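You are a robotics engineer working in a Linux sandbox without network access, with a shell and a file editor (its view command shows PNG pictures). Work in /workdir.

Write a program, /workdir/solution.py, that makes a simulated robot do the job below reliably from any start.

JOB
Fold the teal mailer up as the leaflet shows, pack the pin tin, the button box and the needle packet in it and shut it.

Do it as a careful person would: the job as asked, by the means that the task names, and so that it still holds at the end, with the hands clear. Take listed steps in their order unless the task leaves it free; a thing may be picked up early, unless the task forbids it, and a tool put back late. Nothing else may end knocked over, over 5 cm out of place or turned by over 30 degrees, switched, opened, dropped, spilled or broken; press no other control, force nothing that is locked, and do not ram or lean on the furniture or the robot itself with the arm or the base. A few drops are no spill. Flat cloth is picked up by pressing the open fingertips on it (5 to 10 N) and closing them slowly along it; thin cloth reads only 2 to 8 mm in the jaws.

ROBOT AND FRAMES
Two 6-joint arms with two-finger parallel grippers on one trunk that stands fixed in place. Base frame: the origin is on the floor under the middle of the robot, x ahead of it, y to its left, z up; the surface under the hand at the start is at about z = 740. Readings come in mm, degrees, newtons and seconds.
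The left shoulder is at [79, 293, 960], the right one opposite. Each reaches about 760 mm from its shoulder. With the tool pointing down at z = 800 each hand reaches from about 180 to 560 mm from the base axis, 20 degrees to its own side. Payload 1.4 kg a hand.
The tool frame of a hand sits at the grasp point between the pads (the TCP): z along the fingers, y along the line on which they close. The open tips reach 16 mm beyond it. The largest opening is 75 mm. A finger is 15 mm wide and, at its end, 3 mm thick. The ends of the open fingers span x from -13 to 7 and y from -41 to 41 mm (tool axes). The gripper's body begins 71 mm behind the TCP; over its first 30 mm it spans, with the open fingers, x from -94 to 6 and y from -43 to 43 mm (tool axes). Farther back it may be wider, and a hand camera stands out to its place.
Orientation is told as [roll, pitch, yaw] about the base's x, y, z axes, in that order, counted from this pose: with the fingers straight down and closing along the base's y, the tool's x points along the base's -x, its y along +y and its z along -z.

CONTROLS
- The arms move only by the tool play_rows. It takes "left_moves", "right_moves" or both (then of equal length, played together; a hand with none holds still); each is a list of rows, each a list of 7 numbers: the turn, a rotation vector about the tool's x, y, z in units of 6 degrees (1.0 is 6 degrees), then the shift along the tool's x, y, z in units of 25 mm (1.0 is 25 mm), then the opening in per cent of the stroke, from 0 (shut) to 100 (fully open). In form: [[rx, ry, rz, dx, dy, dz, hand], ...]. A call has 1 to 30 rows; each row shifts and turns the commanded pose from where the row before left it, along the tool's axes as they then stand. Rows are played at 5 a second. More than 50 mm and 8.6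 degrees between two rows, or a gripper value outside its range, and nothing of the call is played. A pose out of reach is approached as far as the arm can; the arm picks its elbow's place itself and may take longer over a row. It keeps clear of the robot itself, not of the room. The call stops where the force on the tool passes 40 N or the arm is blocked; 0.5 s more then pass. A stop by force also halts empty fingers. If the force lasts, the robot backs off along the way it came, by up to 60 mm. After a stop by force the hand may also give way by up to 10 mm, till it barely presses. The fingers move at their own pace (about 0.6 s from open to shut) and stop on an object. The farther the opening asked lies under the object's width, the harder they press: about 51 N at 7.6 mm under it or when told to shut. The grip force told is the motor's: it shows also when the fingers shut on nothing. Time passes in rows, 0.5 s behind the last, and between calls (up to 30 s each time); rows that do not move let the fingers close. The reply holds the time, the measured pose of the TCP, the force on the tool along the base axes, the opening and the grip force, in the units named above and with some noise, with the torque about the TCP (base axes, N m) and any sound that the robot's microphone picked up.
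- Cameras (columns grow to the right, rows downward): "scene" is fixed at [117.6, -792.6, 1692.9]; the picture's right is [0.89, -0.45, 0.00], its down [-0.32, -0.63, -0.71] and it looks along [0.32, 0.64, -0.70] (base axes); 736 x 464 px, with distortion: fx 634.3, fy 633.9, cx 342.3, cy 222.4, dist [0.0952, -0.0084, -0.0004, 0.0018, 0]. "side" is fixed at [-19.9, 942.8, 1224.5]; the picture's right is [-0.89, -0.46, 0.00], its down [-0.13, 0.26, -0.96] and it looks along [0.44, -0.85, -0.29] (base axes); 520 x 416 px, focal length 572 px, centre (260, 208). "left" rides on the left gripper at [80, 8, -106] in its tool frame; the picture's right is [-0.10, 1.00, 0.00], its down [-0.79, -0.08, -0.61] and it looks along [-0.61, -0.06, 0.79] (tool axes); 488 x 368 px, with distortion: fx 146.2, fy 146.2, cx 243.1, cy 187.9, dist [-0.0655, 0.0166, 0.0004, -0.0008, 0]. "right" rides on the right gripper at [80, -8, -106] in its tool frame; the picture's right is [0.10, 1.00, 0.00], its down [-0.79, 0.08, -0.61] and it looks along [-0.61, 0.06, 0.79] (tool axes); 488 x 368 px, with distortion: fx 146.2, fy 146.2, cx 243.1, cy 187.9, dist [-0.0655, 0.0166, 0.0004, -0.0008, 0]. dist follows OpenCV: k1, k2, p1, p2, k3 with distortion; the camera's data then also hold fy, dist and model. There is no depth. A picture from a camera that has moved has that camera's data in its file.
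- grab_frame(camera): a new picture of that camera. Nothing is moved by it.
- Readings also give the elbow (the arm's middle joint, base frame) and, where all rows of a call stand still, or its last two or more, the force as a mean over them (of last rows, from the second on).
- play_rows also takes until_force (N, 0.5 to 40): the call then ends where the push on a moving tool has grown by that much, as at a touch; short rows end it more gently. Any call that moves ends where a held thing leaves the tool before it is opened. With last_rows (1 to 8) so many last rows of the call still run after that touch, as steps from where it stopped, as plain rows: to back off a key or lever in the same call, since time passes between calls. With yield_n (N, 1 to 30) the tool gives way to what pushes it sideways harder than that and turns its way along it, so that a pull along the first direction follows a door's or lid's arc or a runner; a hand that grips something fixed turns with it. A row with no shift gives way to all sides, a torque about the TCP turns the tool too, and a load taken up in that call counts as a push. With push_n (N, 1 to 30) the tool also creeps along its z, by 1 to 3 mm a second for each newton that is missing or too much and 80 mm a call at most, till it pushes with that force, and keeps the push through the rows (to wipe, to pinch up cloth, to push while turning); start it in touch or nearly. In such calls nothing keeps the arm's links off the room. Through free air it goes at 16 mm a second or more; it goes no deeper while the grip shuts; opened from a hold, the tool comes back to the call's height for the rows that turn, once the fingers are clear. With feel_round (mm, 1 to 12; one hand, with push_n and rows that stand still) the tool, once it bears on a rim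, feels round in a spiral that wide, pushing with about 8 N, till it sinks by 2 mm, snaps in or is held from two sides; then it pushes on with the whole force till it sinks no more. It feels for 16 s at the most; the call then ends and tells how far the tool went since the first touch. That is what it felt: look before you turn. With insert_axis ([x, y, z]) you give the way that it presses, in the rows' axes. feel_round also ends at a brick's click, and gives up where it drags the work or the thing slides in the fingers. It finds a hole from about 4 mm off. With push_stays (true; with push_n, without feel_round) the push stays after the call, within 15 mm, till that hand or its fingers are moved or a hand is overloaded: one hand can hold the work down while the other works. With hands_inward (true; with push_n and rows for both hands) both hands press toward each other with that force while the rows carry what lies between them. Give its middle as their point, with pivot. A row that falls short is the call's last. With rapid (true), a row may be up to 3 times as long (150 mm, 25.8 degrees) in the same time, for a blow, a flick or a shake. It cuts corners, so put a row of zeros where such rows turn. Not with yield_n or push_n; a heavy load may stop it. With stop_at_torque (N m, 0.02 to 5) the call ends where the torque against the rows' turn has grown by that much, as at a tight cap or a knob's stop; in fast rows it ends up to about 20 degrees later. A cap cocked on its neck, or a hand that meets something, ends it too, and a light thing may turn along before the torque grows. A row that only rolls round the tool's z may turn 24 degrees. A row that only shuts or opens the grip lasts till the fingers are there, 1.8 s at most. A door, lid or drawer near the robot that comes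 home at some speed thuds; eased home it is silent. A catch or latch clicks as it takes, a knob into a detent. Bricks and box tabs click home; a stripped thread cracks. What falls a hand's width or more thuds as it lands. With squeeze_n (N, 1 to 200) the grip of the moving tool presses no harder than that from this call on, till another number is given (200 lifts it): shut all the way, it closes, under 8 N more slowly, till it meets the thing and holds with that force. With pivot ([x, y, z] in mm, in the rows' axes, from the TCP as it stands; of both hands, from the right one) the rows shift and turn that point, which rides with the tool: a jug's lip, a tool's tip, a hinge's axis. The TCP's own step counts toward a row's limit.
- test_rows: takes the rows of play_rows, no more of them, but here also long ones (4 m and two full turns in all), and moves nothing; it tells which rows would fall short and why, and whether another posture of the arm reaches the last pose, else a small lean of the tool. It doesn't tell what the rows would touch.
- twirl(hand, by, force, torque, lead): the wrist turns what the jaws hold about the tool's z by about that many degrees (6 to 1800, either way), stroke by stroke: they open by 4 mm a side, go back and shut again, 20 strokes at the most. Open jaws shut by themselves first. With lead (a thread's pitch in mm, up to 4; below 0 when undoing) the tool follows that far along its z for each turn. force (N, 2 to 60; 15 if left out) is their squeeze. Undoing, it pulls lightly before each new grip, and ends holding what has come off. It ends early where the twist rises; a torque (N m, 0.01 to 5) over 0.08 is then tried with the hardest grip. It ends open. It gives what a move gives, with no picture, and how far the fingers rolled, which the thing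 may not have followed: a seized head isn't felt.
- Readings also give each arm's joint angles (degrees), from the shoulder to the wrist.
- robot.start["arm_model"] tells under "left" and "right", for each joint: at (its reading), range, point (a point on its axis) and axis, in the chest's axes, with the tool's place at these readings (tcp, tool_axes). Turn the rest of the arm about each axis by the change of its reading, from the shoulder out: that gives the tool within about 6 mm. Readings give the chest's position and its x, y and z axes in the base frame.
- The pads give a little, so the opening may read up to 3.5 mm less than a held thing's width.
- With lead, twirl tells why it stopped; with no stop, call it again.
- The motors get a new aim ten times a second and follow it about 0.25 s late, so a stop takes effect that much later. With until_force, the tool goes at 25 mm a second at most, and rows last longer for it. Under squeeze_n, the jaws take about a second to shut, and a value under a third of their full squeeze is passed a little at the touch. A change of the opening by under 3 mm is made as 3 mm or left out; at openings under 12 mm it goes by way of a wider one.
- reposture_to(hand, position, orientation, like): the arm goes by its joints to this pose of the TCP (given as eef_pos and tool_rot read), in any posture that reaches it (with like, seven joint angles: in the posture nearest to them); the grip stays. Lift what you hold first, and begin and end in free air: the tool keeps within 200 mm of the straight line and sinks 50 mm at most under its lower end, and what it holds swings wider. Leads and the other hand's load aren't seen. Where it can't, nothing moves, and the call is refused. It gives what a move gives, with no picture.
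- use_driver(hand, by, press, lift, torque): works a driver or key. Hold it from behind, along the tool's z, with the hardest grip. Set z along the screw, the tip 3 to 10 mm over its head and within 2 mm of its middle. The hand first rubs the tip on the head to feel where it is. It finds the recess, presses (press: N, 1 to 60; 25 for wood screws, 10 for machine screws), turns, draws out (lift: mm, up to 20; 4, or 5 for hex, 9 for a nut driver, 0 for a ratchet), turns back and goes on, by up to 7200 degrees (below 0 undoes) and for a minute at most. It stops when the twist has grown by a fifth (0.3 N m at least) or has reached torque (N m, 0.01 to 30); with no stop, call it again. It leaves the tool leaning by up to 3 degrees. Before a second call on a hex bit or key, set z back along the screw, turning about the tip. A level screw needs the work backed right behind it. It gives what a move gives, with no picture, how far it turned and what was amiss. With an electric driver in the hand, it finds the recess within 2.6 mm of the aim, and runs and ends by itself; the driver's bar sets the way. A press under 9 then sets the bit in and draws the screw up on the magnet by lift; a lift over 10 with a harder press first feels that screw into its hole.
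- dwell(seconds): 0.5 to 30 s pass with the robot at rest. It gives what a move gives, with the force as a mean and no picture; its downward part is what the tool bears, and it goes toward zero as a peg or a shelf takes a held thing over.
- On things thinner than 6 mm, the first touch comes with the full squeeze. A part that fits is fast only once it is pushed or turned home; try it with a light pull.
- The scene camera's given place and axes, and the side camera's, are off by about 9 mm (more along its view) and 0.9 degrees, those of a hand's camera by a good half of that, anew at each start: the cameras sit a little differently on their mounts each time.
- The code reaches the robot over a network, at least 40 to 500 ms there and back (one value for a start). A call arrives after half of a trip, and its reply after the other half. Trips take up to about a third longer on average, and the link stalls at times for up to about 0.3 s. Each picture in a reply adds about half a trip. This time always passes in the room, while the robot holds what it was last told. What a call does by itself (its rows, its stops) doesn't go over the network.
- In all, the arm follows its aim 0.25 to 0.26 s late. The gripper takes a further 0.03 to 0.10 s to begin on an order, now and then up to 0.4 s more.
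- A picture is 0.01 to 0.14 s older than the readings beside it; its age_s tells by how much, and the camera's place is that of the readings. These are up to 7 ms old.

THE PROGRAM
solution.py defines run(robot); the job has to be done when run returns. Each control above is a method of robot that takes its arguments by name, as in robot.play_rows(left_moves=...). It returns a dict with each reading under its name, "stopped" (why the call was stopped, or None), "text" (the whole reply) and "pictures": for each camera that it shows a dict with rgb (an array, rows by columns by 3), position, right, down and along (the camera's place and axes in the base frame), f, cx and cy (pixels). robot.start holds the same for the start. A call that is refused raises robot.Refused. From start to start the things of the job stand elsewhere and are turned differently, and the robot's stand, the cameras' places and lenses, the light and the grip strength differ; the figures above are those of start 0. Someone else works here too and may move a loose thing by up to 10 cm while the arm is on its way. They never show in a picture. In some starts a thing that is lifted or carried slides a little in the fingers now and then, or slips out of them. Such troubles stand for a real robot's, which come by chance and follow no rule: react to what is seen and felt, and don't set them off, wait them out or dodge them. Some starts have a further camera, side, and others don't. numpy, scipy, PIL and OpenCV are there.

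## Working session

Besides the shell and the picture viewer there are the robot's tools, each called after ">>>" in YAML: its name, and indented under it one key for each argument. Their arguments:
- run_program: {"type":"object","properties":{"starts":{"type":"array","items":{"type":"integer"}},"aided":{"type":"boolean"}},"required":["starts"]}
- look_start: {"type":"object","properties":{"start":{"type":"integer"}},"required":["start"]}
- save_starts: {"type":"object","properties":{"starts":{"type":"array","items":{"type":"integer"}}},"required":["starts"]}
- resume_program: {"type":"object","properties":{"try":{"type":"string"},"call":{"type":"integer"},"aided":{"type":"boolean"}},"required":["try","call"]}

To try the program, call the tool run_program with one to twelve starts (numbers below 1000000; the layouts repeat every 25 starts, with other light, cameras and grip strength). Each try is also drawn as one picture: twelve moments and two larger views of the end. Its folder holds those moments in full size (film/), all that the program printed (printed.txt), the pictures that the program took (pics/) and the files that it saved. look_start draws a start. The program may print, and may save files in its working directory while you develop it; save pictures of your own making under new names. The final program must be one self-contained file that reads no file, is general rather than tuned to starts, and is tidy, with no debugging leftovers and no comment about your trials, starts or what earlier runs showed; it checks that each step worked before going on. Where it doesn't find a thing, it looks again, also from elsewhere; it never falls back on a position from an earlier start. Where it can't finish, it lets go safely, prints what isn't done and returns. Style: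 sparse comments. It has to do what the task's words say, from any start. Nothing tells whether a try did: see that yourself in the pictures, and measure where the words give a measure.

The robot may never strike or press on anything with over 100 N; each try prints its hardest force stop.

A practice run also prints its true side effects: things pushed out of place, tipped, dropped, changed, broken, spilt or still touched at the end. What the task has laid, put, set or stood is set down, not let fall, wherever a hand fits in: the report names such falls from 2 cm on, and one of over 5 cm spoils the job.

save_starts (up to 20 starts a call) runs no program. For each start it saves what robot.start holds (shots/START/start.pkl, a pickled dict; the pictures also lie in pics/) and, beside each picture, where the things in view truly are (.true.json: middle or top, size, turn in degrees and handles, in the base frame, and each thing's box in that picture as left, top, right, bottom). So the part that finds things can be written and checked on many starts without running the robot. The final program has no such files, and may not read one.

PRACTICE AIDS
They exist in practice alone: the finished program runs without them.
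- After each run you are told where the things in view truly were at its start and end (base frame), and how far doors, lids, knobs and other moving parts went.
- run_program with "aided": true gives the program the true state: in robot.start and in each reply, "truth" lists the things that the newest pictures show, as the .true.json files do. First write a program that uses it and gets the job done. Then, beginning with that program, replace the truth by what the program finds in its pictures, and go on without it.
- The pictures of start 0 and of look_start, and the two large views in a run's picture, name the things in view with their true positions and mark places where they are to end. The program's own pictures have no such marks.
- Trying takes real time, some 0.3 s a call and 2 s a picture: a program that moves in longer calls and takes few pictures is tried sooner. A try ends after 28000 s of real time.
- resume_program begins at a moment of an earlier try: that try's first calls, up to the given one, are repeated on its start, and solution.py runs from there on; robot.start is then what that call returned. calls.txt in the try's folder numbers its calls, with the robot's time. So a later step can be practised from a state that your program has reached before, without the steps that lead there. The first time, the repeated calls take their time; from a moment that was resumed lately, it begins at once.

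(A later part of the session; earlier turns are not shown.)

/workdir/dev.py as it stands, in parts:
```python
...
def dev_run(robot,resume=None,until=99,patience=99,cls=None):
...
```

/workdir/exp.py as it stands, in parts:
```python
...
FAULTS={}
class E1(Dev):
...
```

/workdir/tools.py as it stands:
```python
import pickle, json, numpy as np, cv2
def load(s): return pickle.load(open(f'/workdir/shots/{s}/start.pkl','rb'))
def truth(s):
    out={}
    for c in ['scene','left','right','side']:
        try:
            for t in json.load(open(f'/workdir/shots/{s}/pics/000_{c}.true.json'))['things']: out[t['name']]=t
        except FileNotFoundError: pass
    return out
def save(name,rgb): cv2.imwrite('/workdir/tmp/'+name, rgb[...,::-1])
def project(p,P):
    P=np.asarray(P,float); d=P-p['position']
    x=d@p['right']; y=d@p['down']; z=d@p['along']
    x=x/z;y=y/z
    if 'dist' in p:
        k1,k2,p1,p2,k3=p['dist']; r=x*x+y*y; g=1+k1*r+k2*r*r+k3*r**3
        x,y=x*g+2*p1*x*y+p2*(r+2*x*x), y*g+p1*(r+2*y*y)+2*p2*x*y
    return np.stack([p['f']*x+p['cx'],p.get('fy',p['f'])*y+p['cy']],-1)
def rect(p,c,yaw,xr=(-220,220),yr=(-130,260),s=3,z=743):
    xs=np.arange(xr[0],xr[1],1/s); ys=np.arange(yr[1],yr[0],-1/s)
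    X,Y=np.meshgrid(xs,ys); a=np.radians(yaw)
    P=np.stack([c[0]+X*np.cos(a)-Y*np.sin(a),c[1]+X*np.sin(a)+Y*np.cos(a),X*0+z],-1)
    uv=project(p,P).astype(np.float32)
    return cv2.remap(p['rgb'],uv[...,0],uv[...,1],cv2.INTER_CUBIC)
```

>>> run_program:
  starts: [101,103,105,108,109,114,120,121]

```text
start 101: the program ran to its end; ended at 1192 s after 522 calls; force stops 0; side effects: none; picture: runs/080_start101/film.png
truly, at the start (base frame, mm): teal mailer middle [335.0, -116.0, 741.0], turned -119.0 degrees; pin tin middle [381.0, 148.0, 748.0], turned 152.0 degrees; teal mailer inside top [338.0, -118.0, 743.0], turned -119.0 degrees; button box middle [474.0, 115.0, 748.0], turned -102.0 degrees; needle packet middle [554.0, -29.0, 748.0], turned 133.0 degrees; teal mailer right outer wall middle [283.0, -208.0, 741.0], turned to -0.0 degrees (shut 90.0, open 0.0); teal mailer right front ear middle [225.0, -163.0, 741.0], turned to -0.0 degrees (shut 90.0, open 0.0); teal mailer right wall top middle [267.0, -235.0, 741.0], turned to -0.0 degrees (shut 90.0, open 0.0); teal mailer right back ear middle [351.0, -234.0, 741.0], turned to 0.0 degrees (shut 90.0, open 0.0); teal mailer front wall middle [271.0, -79.0, 741.0], turned to 0.0 degrees (shut 90.0, open 0.0); teal mailer right inner wall middle [253.0, -261.0, 741.0], turned to -0.0 degrees (shut 90.0, open 0.0); teal mailer back wall middle [399.0, -152.0, 741.0], turned to -0.0 degrees (shut 90.0, open 0.0); teal mailer right lid wing middle [419.0, -263.0, 741.0], turned to 0.0 degrees (shut 90.0, open 0.0); teal mailer lid middle [462.0, -188.0, 741.0], turned to -0.0 degrees (shut 90.0, open 0.0); teal mailer left outer wall middle [387.0, -23.0, 741.0], turned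 to -0.0 degrees (shut 90.0, open 0.0); teal mailer left front ear middle [318.0, 3.0, 741.0], turned to -0.0 degrees (shut 90.0, open 0.0)
truly, at the end (base frame, mm): teal mailer middle [397.0, -30.0, 741.0], turned 107.0 degrees; pin tin middle [423.0, -54.0, 751.0], turned 105.0 degrees; teal mailer inside top [393.0, -31.0, 743.0], turned 107.0 degrees; button box middle [409.0, -1.0, 751.0], turned -74.0 degrees; needle packet middle [372.0, -35.0, 751.0], turned 107.0 degrees; ribbon reel middle [358.0, -495.0, 778.0], turned 0.0 degrees; ribbon reel middle [304.0, -495.0, 778.0], turned 0.0 degrees; ribbon reel middle [412.0, -495.0, 778.0], turned 0.0 degrees; reel holder middle [412.0, -495.0, 747.0], turned 0.0 degrees; ribbon reel middle [466.0, -495.0, 778.0], turned 0.0 degrees; teal mailer right wall top middle [375.0, 42.0, 796.0], turned to 92.5 degrees (shut 90.0, open 0.0); teal mailer right outer wall middle [375.0, 45.0, 769.0], turned to 89.5 degrees (shut 90.0, open 0.0); teal mailer right front ear middle [401.0, 50.0, 768.0], turned to 89.4 degrees (shut 90.0, open 0.0); teal mailer right inner wall middle [377.0, 38.0, 770.0], turned to 86.8 degrees (shut 90.0, open 0.0); teal mailer right lid wing middle [377.0, 32.0, 775.0], turned to 93.7 degrees (shut 90.0, open 0.0); teal mailer right back ear middle [351.0, 34.0, 767.0], turned to 89.4 degrees (shut 90.0, open 0.0)
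truly, parts that move: teal mailer right outer wall turns from 90 (shut) to 0 (open) degrees: -0 at the start, -0 to 90.5 on the way, 89.5 at the end; teal mailer right front ear turns from 90 (shut) to 0 (open) degrees: -0 at the start, -27.9 to 151.8 on the way, 89.4 at the end; teal mailer right wall top turns from 90 (shut) to 0 (open) degrees: -0 at the start, -0.1 to 98.6 on the way, 92.5 at the end; teal mailer right back ear turns from 90 (shut) to 0 (open) degrees: 0 at the start, -68.4 to 149.6 on the way, 89.4 at the end; teal mailer front wall turns from 90 (shut) to 0 (open) degrees: 0 at the start, 0 to 146.4 on the way, 89.1 at the end; teal mailer right inner wall turns from 90 (shut) to 0 (open) degrees: -0 at the start, -0 to 110.8 on the way, 86.8 at the end; teal mailer back wall turns from 90 (shut) to 0 (open) degrees: -0 at the start, -0.1 to 157.8 on the way, 91.4 at the end; teal mailer right lid wing turns from 90 (shut) to 0 (open) degrees: 0 at the start, 0 to 157.7 on the way, 93.7 at the end
The mailer is folded, packed and shut.

start 103: the program ran to its end; ended at 1220 s after 517 calls; force stops 0; side effects: none; picture: runs/080_start103/film.png
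truly, at the start (base frame, mm): teal mailer middle [472.0, -202.0, 741.0], turned -96.0 degrees; pin tin middle [504.0, 121.0, 748.0], turned 51.0 degrees; teal mailer inside top [476.0, -202.0, 743.0], turned -96.0 degrees; button box middle [616.0, 132.0, 748.0], turned 97.0 degrees; needle packet middle [578.0, -14.0, 748.0], turned -1.0 degrees; teal mailer front wall middle [399.0, -194.0, 741.0], turned to 0.0 degrees (shut 90.0, open 0.0); teal mailer left front ear middle [410.0, -100.0, 741.0], turned to -0.0 degrees (shut 90.0, open 0.0); teal mailer right front ear middle [390.0, -289.0, 741.0], turned to -0.0 degrees (shut 90.0, open 0.0); teal mailer left outer wall middle [483.0, -97.0, 741.0], turned to -0.0 degrees (shut 90.0, open 0.0); teal mailer left wall top middle [487.0, -66.0, 741.0], turned to -0.0 degrees (shut 90.0, open 0.0); teal mailer right outer wall middle [461.0, -307.0, 741.0], turned to -0.0 degrees (shut 90.0, open 0.0); teal mailer left inner wall middle [490.0, -36.0, 741.0], turned to -0.0 degrees (shut 90.0, open 0.0); teal mailer right wall top middle [458.0, -338.0, 741.0], turned to -0.0 degrees (shut 90.0, open 0.0); teal mailer back wall middle [546.0, -210.0, 741.0], turned to -0.0 degrees (shut 90.0, open 0.0); teal mailer right inner wall middle [455.0, -368.0, 741.0], turned to -0.0 degrees (shut 90.0, open 0.0); teal mailer left back ear middle [554.0, -115.0, 741.0], turned to 0.0 degrees (shut 90.0, open 0.0)
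truly, at the end (base frame, mm): teal mailer middle [417.0, -74.0, 741.0], turned 107.0 degrees; pin tin middle [446.0, -97.0, 751.0], turned 105.0 degrees; teal mailer inside top [413.0, -75.0, 743.0], turned 107.0 degrees; button box middle [428.0, -44.0, 751.0], turned 105.0 degrees; needle packet middle [394.0, -83.0, 751.0], turned -73.0 degrees; ribbon reel middle [454.0, -545.0, 778.0], turned 0.0 degrees; teal mailer right wall top middle [395.0, -2.0, 796.0], turned to 91.2 degrees (shut 90.0, open 0.0); teal mailer right outer wall middle [394.0, 1.0, 769.0], turned to 89.5 degrees (shut 90.0, open 0.0); teal mailer right back ear middle [371.0, -10.0, 767.0], turned to 89.4 degrees (shut 90.0, open 0.0); teal mailer right inner wall middle [396.0, -6.0, 770.0], turned to 88.0 degrees (shut 90.0, open 0.0); teal mailer right front ear middle [421.0, 6.0, 768.0], turned to 89.4 degrees (shut 90.0, open 0.0); teal mailer right lid wing middle [397.0, -12.0, 775.0], turned to 94.1 degrees (shut 90.0, open 0.0); ribbon reel middle [508.0, -545.0, 778.0], turned 0.0 degrees; ribbon reel middle [562.0, -545.0, 778.0], turned 0.0 degrees; teal mailer lid middle [417.0, -74.0, 795.0], turned to 90.5 degrees (shut 90.0, open 0.0); teal mailer back wall middle [373.0, -87.0, 769.0], turned to 91.3 degrees (shut 90.0, open 0.0)
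truly, parts that move: teal mailer front wall turns from 90 (shut) to 0 (open) degrees: 0 at the start, 0 to 142.1 on the way, 89.1 at the end; teal mailer left front ear turns from 90 (shut) to 0 (open) degrees: -0 at the start, -16.6 to 153.6 on the way, 89.4 at the end; teal mailer right front ear turns from 90 (shut) to 0 (open) degrees: -0 at the start, -16.6 to 150.7 on the way, 89.4 at the end; teal mailer left outer wall turns from 90 (shut) to 0 (open) degrees: -0 at the start, -0 to 90.5 on the way, 89.5 at the end; teal mailer left wall top turns from 90 (shut) to 0 (open) degrees: -0 at the start, -0 to 99.3 on the way, 92.4 at the end; teal mailer right outer wall turns from 90 (shut) to 0 (open) degrees: -0 at the start, -0 to 90.5 on the way, 89.5 at the end; teal mailer left inner wall turns from 90 (shut) to 0 (open) degrees: -0 at the start, -0 to 109.6 on the way, 86.7 at the end; teal mailer right wall top turns from 90 (shut) to 0 (open) degrees: -0 at the start, -0 to 98.4 on the way, 91.2 at the end
The mailer is folded, packed and shut.

start 105: the program ran to its end; ended at 1239 s after 514 calls; force stops 0; side effects: none; picture: runs/080_start105/film.png
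truly, at the start (base frame, mm): teal mailer middle [399.0, -184.0, 741.0], turned -25.0 degrees; pin tin middle [296.0, 61.0, 748.0], turned -51.0 degrees; teal mailer inside top [400.0, -180.0, 743.0], turned -25.0 degrees; button box middle [286.0, -37.0, 748.0], turned -134.0 degrees; needle packet middle [382.0, 109.0, 748.0], turned 174.0 degrees; teal mailer left front ear middle [282.0, -208.0, 741.0], turned to -0.0 degrees (shut 90.0, open 0.0); teal mailer front wall middle [367.0, -250.0, 741.0], turned to 0.0 degrees (shut 90.0, open 0.0); teal mailer left outer wall middle [303.0, -138.0, 741.0], turned to -0.0 degrees (shut 90.0, open 0.0); teal mailer left wall top middle [275.0, -125.0, 741.0], turned to -0.0 degrees (shut 90.0, open 0.0); teal mailer left inner wall middle [248.0, -112.0, 741.0], turned to -0.0 degrees (shut 90.0, open 0.0); teal mailer left back ear middle [344.0, -77.0, 741.0], turned to 0.0 degrees (shut 90.0, open 0.0); teal mailer right front ear middle [453.0, -290.0, 741.0], turned to -0.0 degrees (shut 90.0, open 0.0); teal mailer back wall middle [430.0, -117.0, 741.0], turned to -0.0 degrees (shut 90.0, open 0.0); teal mailer right outer wall middle [494.0, -229.0, 741.0], turned to -0.0 degrees (shut 90.0, open 0.0); teal mailer left lid wing middle [383.0, -14.0, 741.0], turned to 0.0 degrees (shut 90.0, open 0.0); teal mailer right wall top middle [522.0, -242.0, 741.0], turned to -0.0 degrees (shut 90.0, open 0.0)
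truly, at the end (base frame, mm): teal mailer middle [391.0, -58.0, 741.0], turned 104.0 degrees; pin tin middle [417.0, -79.0, 751.0], turned -75.0 degrees; teal mailer inside top [387.0, -59.0, 743.0], turned 104.0 degrees; button box middle [404.0, -22.0, 751.0], turned -78.0 degrees; needle packet middle [364.0, -64.0, 751.0], turned 104.0 degrees; ribbon reel middle [358.0, -545.0, 778.0], turned 0.0 degrees; ribbon reel middle [304.0, -545.0, 778.0], turned 0.0 degrees; ribbon reel middle [412.0, -545.0, 778.0], turned 0.0 degrees; teal mailer right wall top middle [373.0, 15.0, 796.0], turned to 91.9 degrees (shut 90.0, open 0.0); teal mailer right outer wall middle [372.0, 18.0, 769.0], turned to 89.5 degrees (shut 90.0, open 0.0); reel holder middle [412.0, -545.0, 747.0], turned 0.0 degrees; ribbon reel middle [466.0, -545.0, 778.0], turned 0.0 degrees; teal mailer right front ear middle [399.0, 21.0, 768.0], turned to 89.4 degrees (shut 90.0, open 0.0); teal mailer right inner wall middle [373.0, 11.0, 770.0], turned to 87.3 degrees (shut 90.0, open 0.0); teal mailer right back ear middle [347.0, 8.0, 767.0], turned to 89.4 degrees (shut 90.0, open 0.0); teal mailer right lid wing middle [374.0, 5.0, 775.0], turned to 93.7 degrees (shut 90.0, open 0.0)
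truly, parts that move: teal mailer left front ear turns from 90 (shut) to 0 (open) degrees: -0 at the start, -30.1 to 157.7 on the way, 89.4 at the end; teal mailer front wall turns from 90 (shut) to 0 (open) degrees: 0 at the start, 0 to 147.4 on the way, 89.1 at the end; teal mailer left outer wall turns from 90 (shut) to 0 (open) degrees: -0 at the start, -0.1 to 90.5 on the way, 89.5 at the end; teal mailer left wall top turns from 90 (shut) to 0 (open) degrees: -0 at the start, -0.2 to 98.9 on the way, 91.7 at the end; teal mailer left inner wall turns from 90 (shut) to 0 (open) degrees: -0 at the start, -0 to 112.2 on the way, 87.4 at the end; teal mailer left back ear turns from 90 (shut) to 0 (open) degrees: 0 at the start, -64 to 152.5 on the way, 89.4 at the end; teal mailer right front ear turns from 90 (shut) to 0 (open) degrees: -0 at the start, -30.1 to 158 on the way, 89.4 at the end; teal mailer back wall turns from 90 (shut) to 0 (open) degrees: -0 at the start, -0.1 to 156.4 on the way, 91.3 at the end
The mailer is folded, packed and shut.

start 108: the program ran to its end; ended at 155 s after 62 calls; force stops 0; side effects: none; picture: runs/080_start108/film.png
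truly, at the start (base frame, mm): teal mailer middle [470.0, -118.0, 741.0], turned 152.0 degrees; pin tin middle [471.0, 161.0, 748.0], turned 65.0 degrees; teal mailer inside top [468.0, -121.0, 743.0], turned 152.0 degrees; button box middle [434.0, 274.0, 748.0], turned -117.0 degrees; needle packet middle [710.0, 260.0, 748.0], turned 23.0 degrees; teal mailer right back ear middle [352.0, -137.0, 741.0], turned to 0.0 degrees (shut 90.0, open 0.0); teal mailer right wall top middle [349.0, -53.0, 741.0], turned to -0.0 degrees (shut 90.0, open 0.0); teal mailer right inner wall middle [323.0, -39.0, 741.0], turned to -0.0 degrees (shut 90.0, open 0.0); teal mailer right outer wall middle [376.0, -68.0, 741.0], turned to -0.0 degrees (shut 90.0, open 0.0); teal mailer right lid wing middle [324.0, -206.0, 741.0], turned to 0.0 degrees (shut 90.0, open 0.0); teal mailer right front ear middle [420.0, -9.0, 741.0], turned to -0.0 degrees (shut 90.0, open 0.0); teal mailer back wall middle [435.0, -183.0, 741.0], turned to -0.0 degrees (shut 90.0, open 0.0); teal mailer lid middle [401.0, -247.0, 741.0], turned to -0.0 degrees (shut 90.0, open 0.0); teal mailer front wall middle [505.0, -53.0, 741.0], turned to 0.0 degrees (shut 90.0, open 0.0); teal mailer tuck flap middle [369.0, -307.0, 741.0], turned to -0.0 degrees (shut 90.0, open 0.0); teal mailer left back ear middle [519.0, -226.0, 741.0], turned to 0.0 degrees (shut 90.0, open 0.0)
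truly, at the end (base frame, mm): teal mailer middle [470.0, -118.0, 741.0], turned 152.0 degrees; pin tin middle [508.0, 287.0, 748.0], turned -180.0 degrees; teal mailer inside top [468.0, -121.0, 743.0], turned 152.0 degrees; button box middle [434.0, 274.0, 748.0], turned -117.0 degrees; needle packet middle [710.0, 260.0, 748.0], turned 23.0 degrees; teal mailer tuck flap middle [369.0, -307.0, 741.0], turned to -0.0 degrees (shut 90.0, open 0.0); teal mailer lid middle [401.0, -247.0, 741.0], turned to -0.0 degrees (shut 90.0, open 0.0); teal mailer right lid wing middle [324.0, -206.0, 741.0], turned to 0.0 degrees (shut 90.0, open 0.0); ribbon reel middle [454.0, -395.0, 778.0], turned 0.0 degrees; teal mailer left lid wing middle [477.0, -288.0, 741.0], turned to 0.0 degrees (shut 90.0, open 0.0); teal mailer back wall middle [435.0, -183.0, 741.0], turned to -0.0 degrees (shut 90.0, open 0.0); ribbon reel middle [508.0, -395.0, 778.0], turned 0.0 degrees; teal mailer right back ear middle [352.0, -137.0, 741.0], turned to 0.0 degrees (shut 90.0, open 0.0); teal mailer left back ear middle [519.0, -226.0, 741.0], turned to 0.0 degrees (shut 90.0, open 0.0); ribbon reel middle [562.0, -395.0, 778.0], turned 0.0 degrees; teal mailer right outer wall middle [376.0, -68.0, 741.0], turned to -0.0 degrees (shut 90.0, open 0.0)
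truly, parts that move: teal mailer right back ear turns from 90 (shut) to 0 (open) degrees: 0 at the start, 0 to 0 on the way, 0 at the end; teal mailer right wall top turns from 90 (shut) to 0 (open) degrees: -0 at the start, -0 to -0 on the way, -0 at the end; teal mailer right inner wall turns from 90 (shut) to 0 (open) degrees: -0 at the start, -0 to -0 on the way, -0 at the end; teal mailer right outer wall turns from 90 (shut) to 0 (open) degrees: -0 at the start, -0 to -0 on the way, -0 at the end; teal mailer right lid wing turns from 90 (shut) to 0 (open) degrees: 0 at the start, 0 to 0 on the way, 0 at the end; teal mailer right front ear turns from 90 (shut) to 0 (open) degrees: -0 at the start, -0 to -0 on the way, -0 at the end; teal mailer back wall turns from 90 (shut) to 0 (open) degrees: -0 at the start, -0 to -0 on the way, -0 at the end; teal mailer lid turns from 90 (shut) to 0 (open) degrees: -0 at the start, -0 to -0 on the way, -0 at the end
Could not put the needle packet aside: no place for the needle packet.
Could not put the needle packet aside: no place for the needle packet.
Could not put the needle packet aside: no place for the needle packet.
Could not put the needle packet aside: no place for the needle packet.
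Not done: put the needle packet aside; lay the blank out; fold the back wall; fold the front wall; fold the right front ear; fold the right back ear; fold the left back ear; fold the left front ear; roll and lock the left side wall; roll and lock the right side wall; place the mailer for packing; pack the pin tin; pack the button box; pack the needle packet; fold the right wing; fold the left wing; fold the tuck; shut the lid

start 109: the program ran to its end; ended at 1161 s after 491 calls; force stops 1, the hardest at 40 N; side effects: none; picture: runs/080_start109/film.png
truly, at the start (base frame, mm): teal mailer middle [365.0, -244.0, 741.0], turned 118.0 degrees; pin tin middle [501.0, 20.0, 748.0], turned -77.0 degrees; teal mailer inside top [361.0, -246.0, 743.0], turned 118.0 degrees; button box middle [406.0, -28.0, 748.0], turned 75.0 degrees; needle packet middle [312.0, 29.0, 748.0], turned 97.0 degrees; teal mailer back wall middle [299.0, -278.0, 741.0], turned to -0.0 degrees (shut 90.0, open 0.0); teal mailer right back ear middle [257.0, -193.0, 741.0], turned to 0.0 degrees (shut 90.0, open 0.0); teal mailer right outer wall middle [316.0, -150.0, 741.0], turned to -0.0 degrees (shut 90.0, open 0.0); teal mailer front wall middle [430.0, -210.0, 741.0], turned to 0.0 degrees (shut 90.0, open 0.0); teal mailer right wall top middle [301.0, -123.0, 741.0], turned to -0.0 degrees (shut 90.0, open 0.0); teal mailer lid middle [235.0, -312.0, 741.0], turned to -0.0 degrees (shut 90.0, open 0.0); teal mailer right front ear middle [385.0, -126.0, 741.0], turned to -0.0 degrees (shut 90.0, open 0.0); teal mailer right lid wing middle [195.0, -235.0, 741.0], turned to 0.0 degrees (shut 90.0, open 0.0); teal mailer left back ear middle [345.0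, -361.0, 741.0], turned to 0.0 degrees (shut 90.0, open 0.0); teal mailer left outer wall middle [414.0, -338.0, 741.0], turned to -0.0 degrees (shut 90.0, open 0.0); teal mailer right inner wall middle [287.0, -96.0, 741.0], turned to -0.0 degrees (shut 90.0, open 0.0)
truly, at the end (base frame, mm): teal mailer middle [378.0, -70.0, 741.0], turned 104.0 degrees; pin tin middle [403.0, -93.0, 751.0], turned -74.0 degrees; teal mailer inside top [374.0, -71.0, 743.0], turned 104.0 degrees; button box middle [392.0, -34.0, 751.0], turned 103.0 degrees; needle packet middle [353.0, -76.0, 751.0], turned 105.0 degrees; ribbon reel middle [358.0, -545.0, 778.0], turned 0.0 degrees; ribbon reel middle [304.0, -545.0, 778.0], turned 0.0 degrees; ribbon reel middle [412.0, -545.0, 778.0], turned 0.0 degrees; teal mailer right wall top middle [360.0, 3.0, 796.0], turned to 92.2 degrees (shut 90.0, open 0.0); reel holder middle [412.0, -545.0, 747.0], turned 0.0 degrees; ribbon reel middle [466.0, -545.0, 778.0], turned 0.0 degrees; teal mailer right outer wall middle [359.0, 7.0, 769.0], turned to 89.5 degrees (shut 90.0, open 0.0); teal mailer right front ear middle [386.0, 10.0, 768.0], turned to 89.4 degrees (shut 90.0, open 0.0); teal mailer right inner wall middle [361.0, 0.0, 770.0], turned to 87.1 degrees (shut 90.0, open 0.0); teal mailer right lid wing middle [361.0, -6.0, 775.0], turned to 93.3 degrees (shut 90.0, open 0.0); teal mailer right back ear middle [335.0, -3.0, 767.0], turned to 89.4 degrees (shut 90.0, open 0.0)
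truly, parts that move: teal mailer back wall turns from 90 (shut) to 0 (open) degrees: -0 at the start, -0 to 155.2 on the way, 91.3 at the end; teal mailer right back ear turns from 90 (shut) to 0 (open) degrees: 0 at the start, -60 to 149.2 on the way, 89.4 at the end; teal mailer right outer wall turns from 90 (shut) to 0 (open) degrees: -0 at the start, -0.1 to 90.5 on the way, 89.5 at the end; teal mailer front wall turns from 90 (shut) to 0 (open) degrees: 0 at the start, 0 to 146.7 on the way, 89.1 at the end; teal mailer right wall top turns from 90 (shut) to 0 (open) degrees: -0 at the start, -0 to 98.3 on the way, 92.2 at the end; teal mailer lid turns from 90 (shut) to 0 (open) degrees: -0 at the start, -93.3 to 91.5 on the way, 90.9 at the end; teal mailer right front ear turns from 90 (shut) to 0 (open) degrees: -0 at the start, -27.9 to 153.9 on the way, 89.4 at the end; teal mailer right lid wing turns from 90 (shut) to 0 (open) degrees: 0 at the start, 0 to 157.1 on the way, 93.3 at the end
Could not fold the back wall: stopped in row 6 (left hand): the force on the tool passed its limit at 40 N (the readings are from after the stop); the commanded pose is now the measured one.
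The mailer is folded, packed and shut.

start 114: the program ran to its end; ended at 1272 s after 522 calls; force stops 0; side effects: none; picture: runs/080_start114/film.png
truly, at the start (base frame, mm): teal mailer middle [503.0, -93.0, 741.0], turned 42.0 degrees; pin tin middle [673.0, 245.0, 748.0], turned 175.0 degrees; teal mailer inside top [500.0, -90.0, 743.0], turned 42.0 degrees; button box middle [468.0, 155.0, 748.0], turned 175.0 degrees; needle packet middle [606.0, 157.0, 748.0], turned -99.0 degrees; teal mailer left lid wing middle [341.0, -41.0, 741.0], turned to 0.0 degrees (shut 90.0, open 0.0); teal mailer left back ear middle [384.0, -102.0, 741.0], turned to 0.0 degrees (shut 90.0, open 0.0); teal mailer left wall top middle [401.0, -184.0, 741.0], turned to -0.0 degrees (shut 90.0, open 0.0); teal mailer left outer wall middle [424.0, -163.0, 741.0], turned to -0.0 degrees (shut 90.0, open 0.0); teal mailer left inner wall middle [378.0, -203.0, 741.0], turned to -0.0 degrees (shut 90.0, open 0.0); teal mailer lid middle [405.0, 17.0, 741.0], turned to -0.0 degrees (shut 90.0, open 0.0); teal mailer back wall middle [453.0, -37.0, 741.0], turned to -0.0 degrees (shut 90.0, open 0.0); teal mailer tuck flap middle [360.0, 68.0, 741.0], turned to -0.0 degrees (shut 90.0, open 0.0); teal mailer left front ear middle [480.0, -210.0, 741.0], turned to -0.0 degrees (shut 90.0, open 0.0); teal mailer right lid wing middle [470.0, 75.0, 741.0], turned to 0.0 degrees (shut 90.0, open 0.0); teal mailer right back ear middle [525.0, 25.0, 741.0], turned to 0.0 degrees (shut 90.0, open 0.0)
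truly, at the end (base frame, mm): teal mailer middle [409.0, -2.0, 741.0], turned 105.0 degrees; pin tin middle [436.0, -26.0, 751.0], turned 105.0 degrees; teal mailer inside top [405.0, -3.0, 743.0], turned 105.0 degrees; button box middle [423.0, 27.0, 751.0], turned 105.0 degrees; needle packet middle [386.0, -9.0, 751.0], turned 103.0 degrees; ribbon reel middle [404.0, -445.0, 778.0], turned 0.0 degrees; ribbon reel middle [458.0, -445.0, 778.0], turned 0.0 degrees; teal mailer right wall top middle [389.0, 71.0, 796.0], turned to 92.6 degrees (shut 90.0, open 0.0); ribbon reel middle [512.0, -445.0, 778.0], turned 0.0 degrees; teal mailer right outer wall middle [388.0, 74.0, 769.0], turned to 89.5 degrees (shut 90.0, open 0.0); teal mailer right front ear middle [415.0, 78.0, 768.0], turned to 89.4 degrees (shut 90.0, open 0.0); teal mailer right back ear middle [364.0, 64.0, 767.0], turned to 89.4 degrees (shut 90.0, open 0.0); teal mailer right inner wall middle [390.0, 67.0, 770.0], turned to 86.6 degrees (shut 90.0, open 0.0); teal mailer right lid wing middle [391.0, 62.0, 775.0], turned to 93.6 degrees (shut 90.0, open 0.0); reel holder middle [512.0, -445.0, 747.0], turned 0.0 degrees; teal mailer left wall top middle [429.0, -74.0, 796.0], turned to 91.5 degrees (shut 90.0, open 0.0)
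truly, parts that move: teal mailer left lid wing turns from 90 (shut) to 0 (open) degrees: 0 at the start, -0.4 to 158 on the way, 93.9 at the end; teal mailer left back ear turns from 90 (shut) to 0 (open) degrees: 0 at the start, -66.6 to 153.9 on the way, 89.4 at the end; teal mailer left wall top turns from 90 (shut) to 0 (open) degrees: -0 at the start, -0.5 to 98.9 on the way, 91.5 at the end; teal mailer left outer wall turns from 90 (shut) to 0 (open) degrees: -0 at the start, -0.1 to 90.5 on the way, 89.5 at the end; teal mailer left inner wall turns from 90 (shut) to 0 (open) degrees: -0 at the start, -0 to 109.1 on the way, 87.7 at the end; teal mailer lid turns from 90 (shut) to 0 (open) degrees: -0 at the start, -94 to 91.5 on the way, 90.9 at the end; teal mailer back wall turns from 90 (shut) to 0 (open) degrees: -0 at the start, -0.2 to 157.2 on the way, 91.3 at the end; teal mailer tuck flap turns from 90 (shut) to 0 (open) degrees: -0 at the start, -18.8 to 139.7 on the way, 88.7 at the end
Could not put the pin tin aside: the fingers do not hold the pin tin.
The mailer is folded, packed and shut.

start 120: the program ran to its end; ended at 1241 s after 504 calls; force stops 0; side effects: none; picture: runs/080_start120/film.png
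truly, at the start (base frame, mm): teal mailer middle [470.0, -203.0, 741.0], turned -172.0 degrees; pin tin middle [488.0, 73.0, 748.0], turned -140.0 degrees; teal mailer inside top [470.0, -207.0, 743.0], turned -172.0 degrees; button box middle [402.0, -15.0, 748.0], turned 167.0 degrees; needle packet middle [607.0, -18.0, 748.0], turned 140.0 degrees; teal mailer right wall top middle [334.0, -222.0, 741.0], turned to -0.0 degrees (shut 90.0, open 0.0); teal mailer right inner wall middle [304.0, -226.0, 741.0], turned to -0.0 degrees (shut 90.0, open 0.0); teal mailer right outer wall middle [365.0, -217.0, 741.0], turned to -0.0 degrees (shut 90.0, open 0.0); teal mailer right back ear middle [385.0, -288.0, 741.0], turned to 0.0 degrees (shut 90.0, open 0.0); teal mailer right front ear middle [366.0, -144.0, 741.0], turned to -0.0 degrees (shut 90.0, open 0.0); teal mailer right lid wing middle [404.0, -360.0, 741.0], turned to 0.0 degrees (shut 90.0, open 0.0); teal mailer back wall middle [480.0, -277.0, 741.0], turned to -0.0 degrees (shut 90.0, open 0.0); teal mailer front wall middle [460.0, -130.0, 741.0], turned to 0.0 degrees (shut 90.0, open 0.0); teal mailer lid middle [489.0, -348.0, 741.0], turned to -0.0 degrees (shut 90.0, open 0.0); teal mailer left back ear middle [574.0, -262.0, 741.0], turned to 0.0 degrees (shut 90.0, open 0.0); teal mailer left outer wall middle [575.0, -189.0, 741.0], turned to -0.0 degrees (shut 90.0, open 0.0)
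truly, at the end (base frame, mm): teal mailer middle [384.0, -94.0, 741.0], turned 108.0 degrees; pin tin middle [413.0, -116.0, 751.0], turned -71.0 degrees; teal mailer inside top [380.0, -95.0, 743.0], turned 108.0 degrees; button box middle [396.0, -60.0, 751.0], turned 107.0 degrees; needle packet middle [363.0, -103.0, 751.0], turned 108.0 degrees; ribbon reel middle [354.0, -595.0, 778.0], turned 0.0 degrees; ribbon reel middle [408.0, -595.0, 778.0], turned 0.0 degrees; teal mailer right wall top middle [361.0, -23.0, 796.0], turned to 91.3 degrees (shut 90.0, open 0.0); teal mailer right outer wall middle [360.0, -19.0, 769.0], turned to 89.5 degrees (shut 90.0, open 0.0); teal mailer right front ear middle [387.0, -14.0, 768.0], turned to 89.4 degrees (shut 90.0, open 0.0); teal mailer right inner wall middle [362.0, -26.0, 770.0], turned to 87.9 degrees (shut 90.0, open 0.0); teal mailer right lid wing middle [363.0, -32.0, 775.0], turned to 94.5 degrees (shut 90.0, open 0.0); teal mailer right back ear middle [337.0, -31.0, 767.0], turned to 89.4 degrees (shut 90.0, open 0.0); ribbon reel middle [462.0, -595.0, 778.0], turned 0.0 degrees; reel holder middle [462.0, -595.0, 747.0], turned 0.0 degrees; ribbon reel middle [516.0, -595.0, 778.0], turned 0.0 degrees
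truly, parts that move: teal mailer right wall top turns from 90 (shut) to 0 (open) degrees: -0 at the start, -0 to 95.6 on the way, 91.3 at the end; teal mailer right inner wall turns from 90 (shut) to 0 (open) degrees: -0 at the start, -0 to 109 on the way, 87.9 at the end; teal mailer right outer wall turns from 90 (shut) to 0 (open) degrees: -0 at the start, -0.1 to 90.5 on the way, 89.5 at the end; teal mailer right back ear turns from 90 (shut) to 0 (open) degrees: 0 at the start, -45.6 to 149.1 on the way, 89.4 at the end; teal mailer right front ear turns from 90 (shut) to 0 (open) degrees: -0 at the start, -23.3 to 155 on the way, 89.4 at the end; teal mailer right lid wing turns from 90 (shut) to 0 (open) degrees: 0 at the start, 0 to 159 on the way, 94.5 at the end; teal mailer back wall turns from 90 (shut) to 0 (open) degrees: -0 at the start, -0.1 to 151.1 on the way, 91.3 at the end; teal mailer front wall turns from 90 (shut) to 0 (open) degrees: 0 at the start, -0.6 to 144.7 on the way, 89.1 at the end
The mailer is folded, packed and shut.

start 121: the program ran to its end; ended at 1316 s after 552 calls; force stops 2, the hardest at 40 N; side effects: none; picture: runs/080_start121/film.png
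truly, at the start (base frame, mm): teal mailer middle [273.0, -124.0, 741.0], turned -98.0 degrees; pin tin middle [339.0, 127.0, 748.0], turned 3.0 degrees; teal mailer inside top [277.0, -124.0, 743.0], turned -98.0 degrees; button box middle [434.0, 53.0, 748.0], turned -173.0 degrees; needle packet middle [441.0, 133.0, 748.0], turned -112.0 degrees; teal mailer right back ear middle [331.0, -228.0, 741.0], turned to 0.0 degrees (shut 90.0, open 0.0); teal mailer back wall middle [346.0, -134.0, 741.0], turned to -0.0 degrees (shut 90.0, open 0.0); teal mailer right lid wing middle [406.0, -231.0, 741.0], turned to 0.0 degrees (shut 90.0, open 0.0); teal mailer right outer wall middle [258.0, -229.0, 741.0], turned to -0.0 degrees (shut 90.0, open 0.0); teal mailer lid middle [418.0, -145.0, 741.0], turned to -0.0 degrees (shut 90.0, open 0.0); teal mailer right wall top middle [253.0, -259.0, 741.0], turned to -0.0 degrees (shut 90.0, open 0.0); teal mailer right inner wall middle [249.0, -289.0, 741.0], turned to -0.0 degrees (shut 90.0, open 0.0); teal mailer tuck flap middle [486.0, -155.0, 741.0], turned to -0.0 degrees (shut 90.0, open 0.0); teal mailer right front ear middle [188.0, -207.0, 741.0], turned to -0.0 degrees (shut 90.0, open 0.0); teal mailer left back ear middle [358.0, -40.0, 741.0], turned to 0.0 degrees (shut 90.0, open 0.0); teal mailer left lid wing middle [430.0, -59.0, 741.0], turned to 0.0 degrees (shut 90.0, open 0.0)
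truly, at the end (base frame, mm): teal mailer middle [389.0, -23.0, 741.0], turned 104.0 degrees; pin tin middle [416.0, -49.0, 751.0], turned -75.0 degrees; teal mailer inside top [385.0, -24.0, 743.0], turned 104.0 degrees; button box middle [401.0, 4.0, 751.0], turned -75.0 degrees; needle packet middle [364.0, -25.0, 751.0], turned -76.0 degrees; ribbon reel middle [362.0, -495.0, 778.0], turned 0.0 degrees; ribbon reel middle [308.0, -495.0, 778.0], turned 0.0 degrees; ribbon reel middle [416.0, -495.0, 778.0], turned 0.0 degrees; ribbon reel middle [254.0, -495.0, 778.0], turned 0.0 degrees; reel holder middle [362.0, -495.0, 747.0], turned 0.0 degrees; teal mailer right wall top middle [370.0, 50.0, 796.0], turned to 92.2 degrees (shut 90.0, open 0.0); ribbon reel middle [470.0, -495.0, 778.0], turned 0.0 degrees; teal mailer right outer wall middle [369.0, 53.0, 769.0], turned to 89.5 degrees (shut 90.0, open 0.0); teal mailer right front ear middle [396.0, 57.0, 768.0], turned to 89.4 degrees (shut 90.0, open 0.0); teal mailer right inner wall middle [371.0, 46.0, 770.0], turned to 87.1 degrees (shut 90.0, open 0.0); teal mailer right lid wing middle [371.0, 41.0, 775.0], turned to 94.0 degrees (shut 90.0, open 0.0)
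truly, parts that move: teal mailer right back ear turns from 90 (shut) to 0 (open) degrees: 0 at the start, -55.4 to 151.8 on the way, 89.4 at the end; teal mailer back wall turns from 90 (shut) to 0 (open) degrees: -0 at the start, -0 to 153.8 on the way, 91.3 at the end; teal mailer right lid wing turns from 90 (shut) to 0 (open) degrees: 0 at the start, 0 to 158.3 on the way, 94 at the end; teal mailer right outer wall turns from 90 (shut) to 0 (open) degrees: -0 at the start, -0 to 90.5 on the way, 89.5 at the end; teal mailer lid turns from 90 (shut) to 0 (open) degrees: -0 at the start, -94.1 to 91.5 on the way, 90.7 at the end; teal mailer right wall top turns from 90 (shut) to 0 (open) degrees: -0 at the start, -0 to 98.1 on the way, 92.2 at the end; teal mailer right inner wall turns from 90 (shut) to 0 (open) degrees: -0 at the start, -0 to 110.5 on the way, 87.1 at the end; teal mailer tuck flap turns from 90 (shut) to 0 (open) degrees: -0 at the start, -18.8 to 140.1 on the way, 88.8 at the end
Could not roll and lock the right side wall: stopped in row 10 (right hand): the force on the tool passed its limit at 40 N (the readings are from after the stop); the commanded pose is now the measured one.
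Could not roll and lock the right side wall: stopped in row 10 (right hand): the force on the tool passed its limit at 40 N (the readings are from after the stop); the commanded pose is now the measured one.
The mailer is folded, packed and shut.
```

View /workdir/runs/080_start121/film.png

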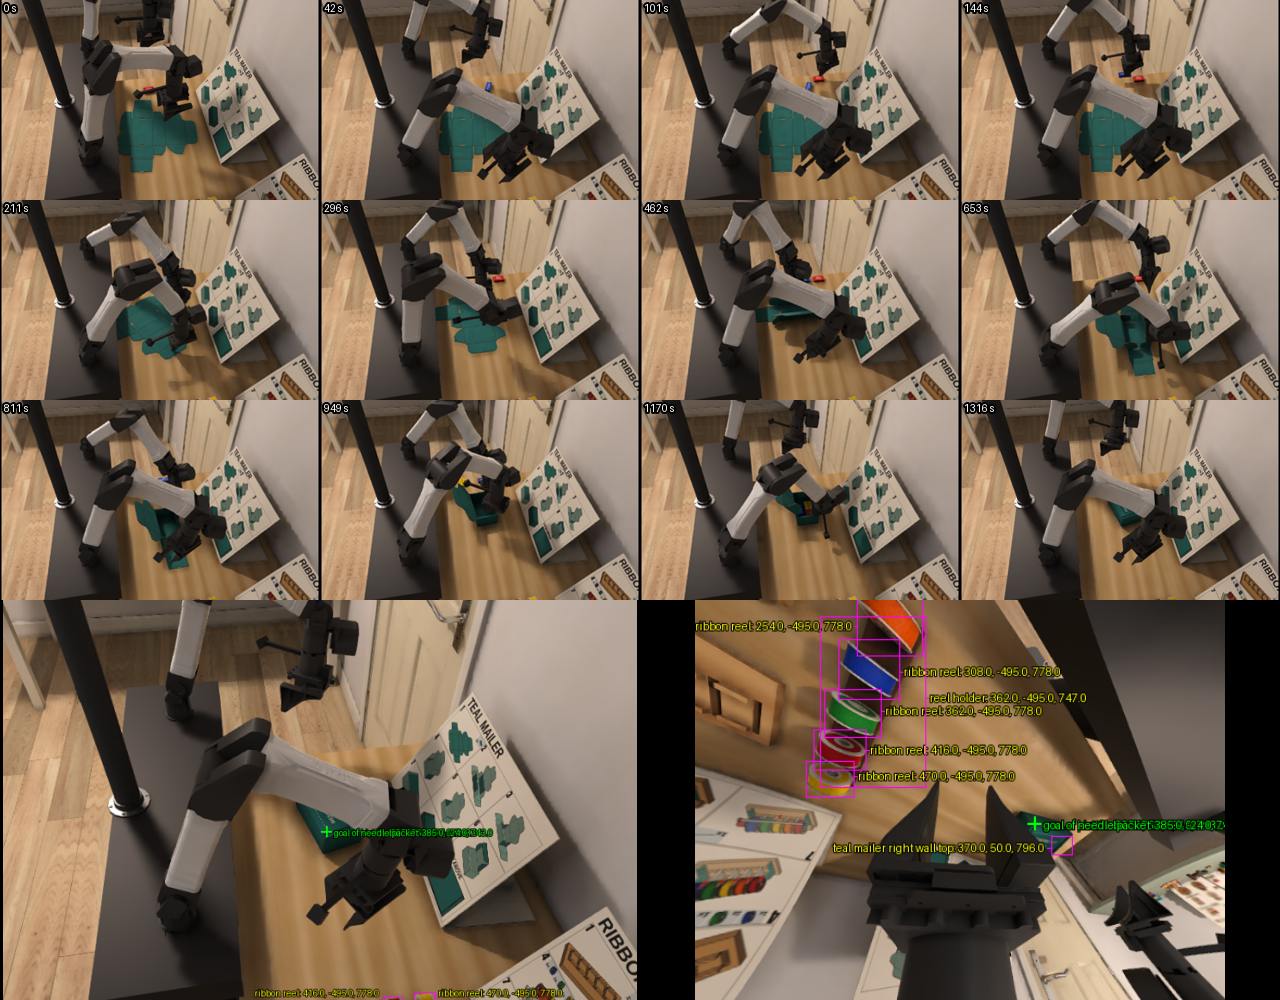

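```bash
cd /workdir; ls runs/080_start108 runs/080_start108/pics | head -50; grep -n -i "stop" runs/080_start109/calls.txt runs/080_start121/calls.txt | cut -c1-200; head -5 runs/080_start121/calls.txt | cut -c1-300
```

```text
runs/080_start108:
calls.txt
film
film.png
pics
printed.txt
solution.py

runs/080_start108/pics:
000_left.json
000_left.png
000_right.json
000_right.png
000_scene.json
000_scene.png
000_side.json
000_side.png
004_right.json
004_right.png
005_left.json
005_left.png
010_right.json
010_right.png
012_right.json
012_right.png
015_right.json
015_right.png
019_right.json
019_right.png
022_right.json
022_right.png
025_right.json
025_right.png
029_left.json
029_left.png
032_left.json
032_left.png
036_left.json
036_left.png
039_left.json
039_left.png
042_left.json
042_left.png
045_left.json
045_left.png
048_left.json
048_left.png
1 2.5 s play_rows
2 4.7 s play_rows
3 4.8 s grab_frame
4 7.5 s grab_frame
5 10.1 s play_rows
```

```bash
cd /workdir && cp solution.py good_080.py && cat > solution.py <<'EOF'
import sys; sys.path.insert(0,'/workdir')
from exp import *
FAULTS.update({9:'shut',14:'shut',21:'shut'})
def run(robot): dev_run(robot,patience=6,cls=E1)
EOF
python3 -c "import solution"; grep -n "index==21" exp.py
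```

```text
27:        if s.index==21 and a and np.ndim(a[0]) and list(a[0])==[42,55] and s.fault('shut'):
```

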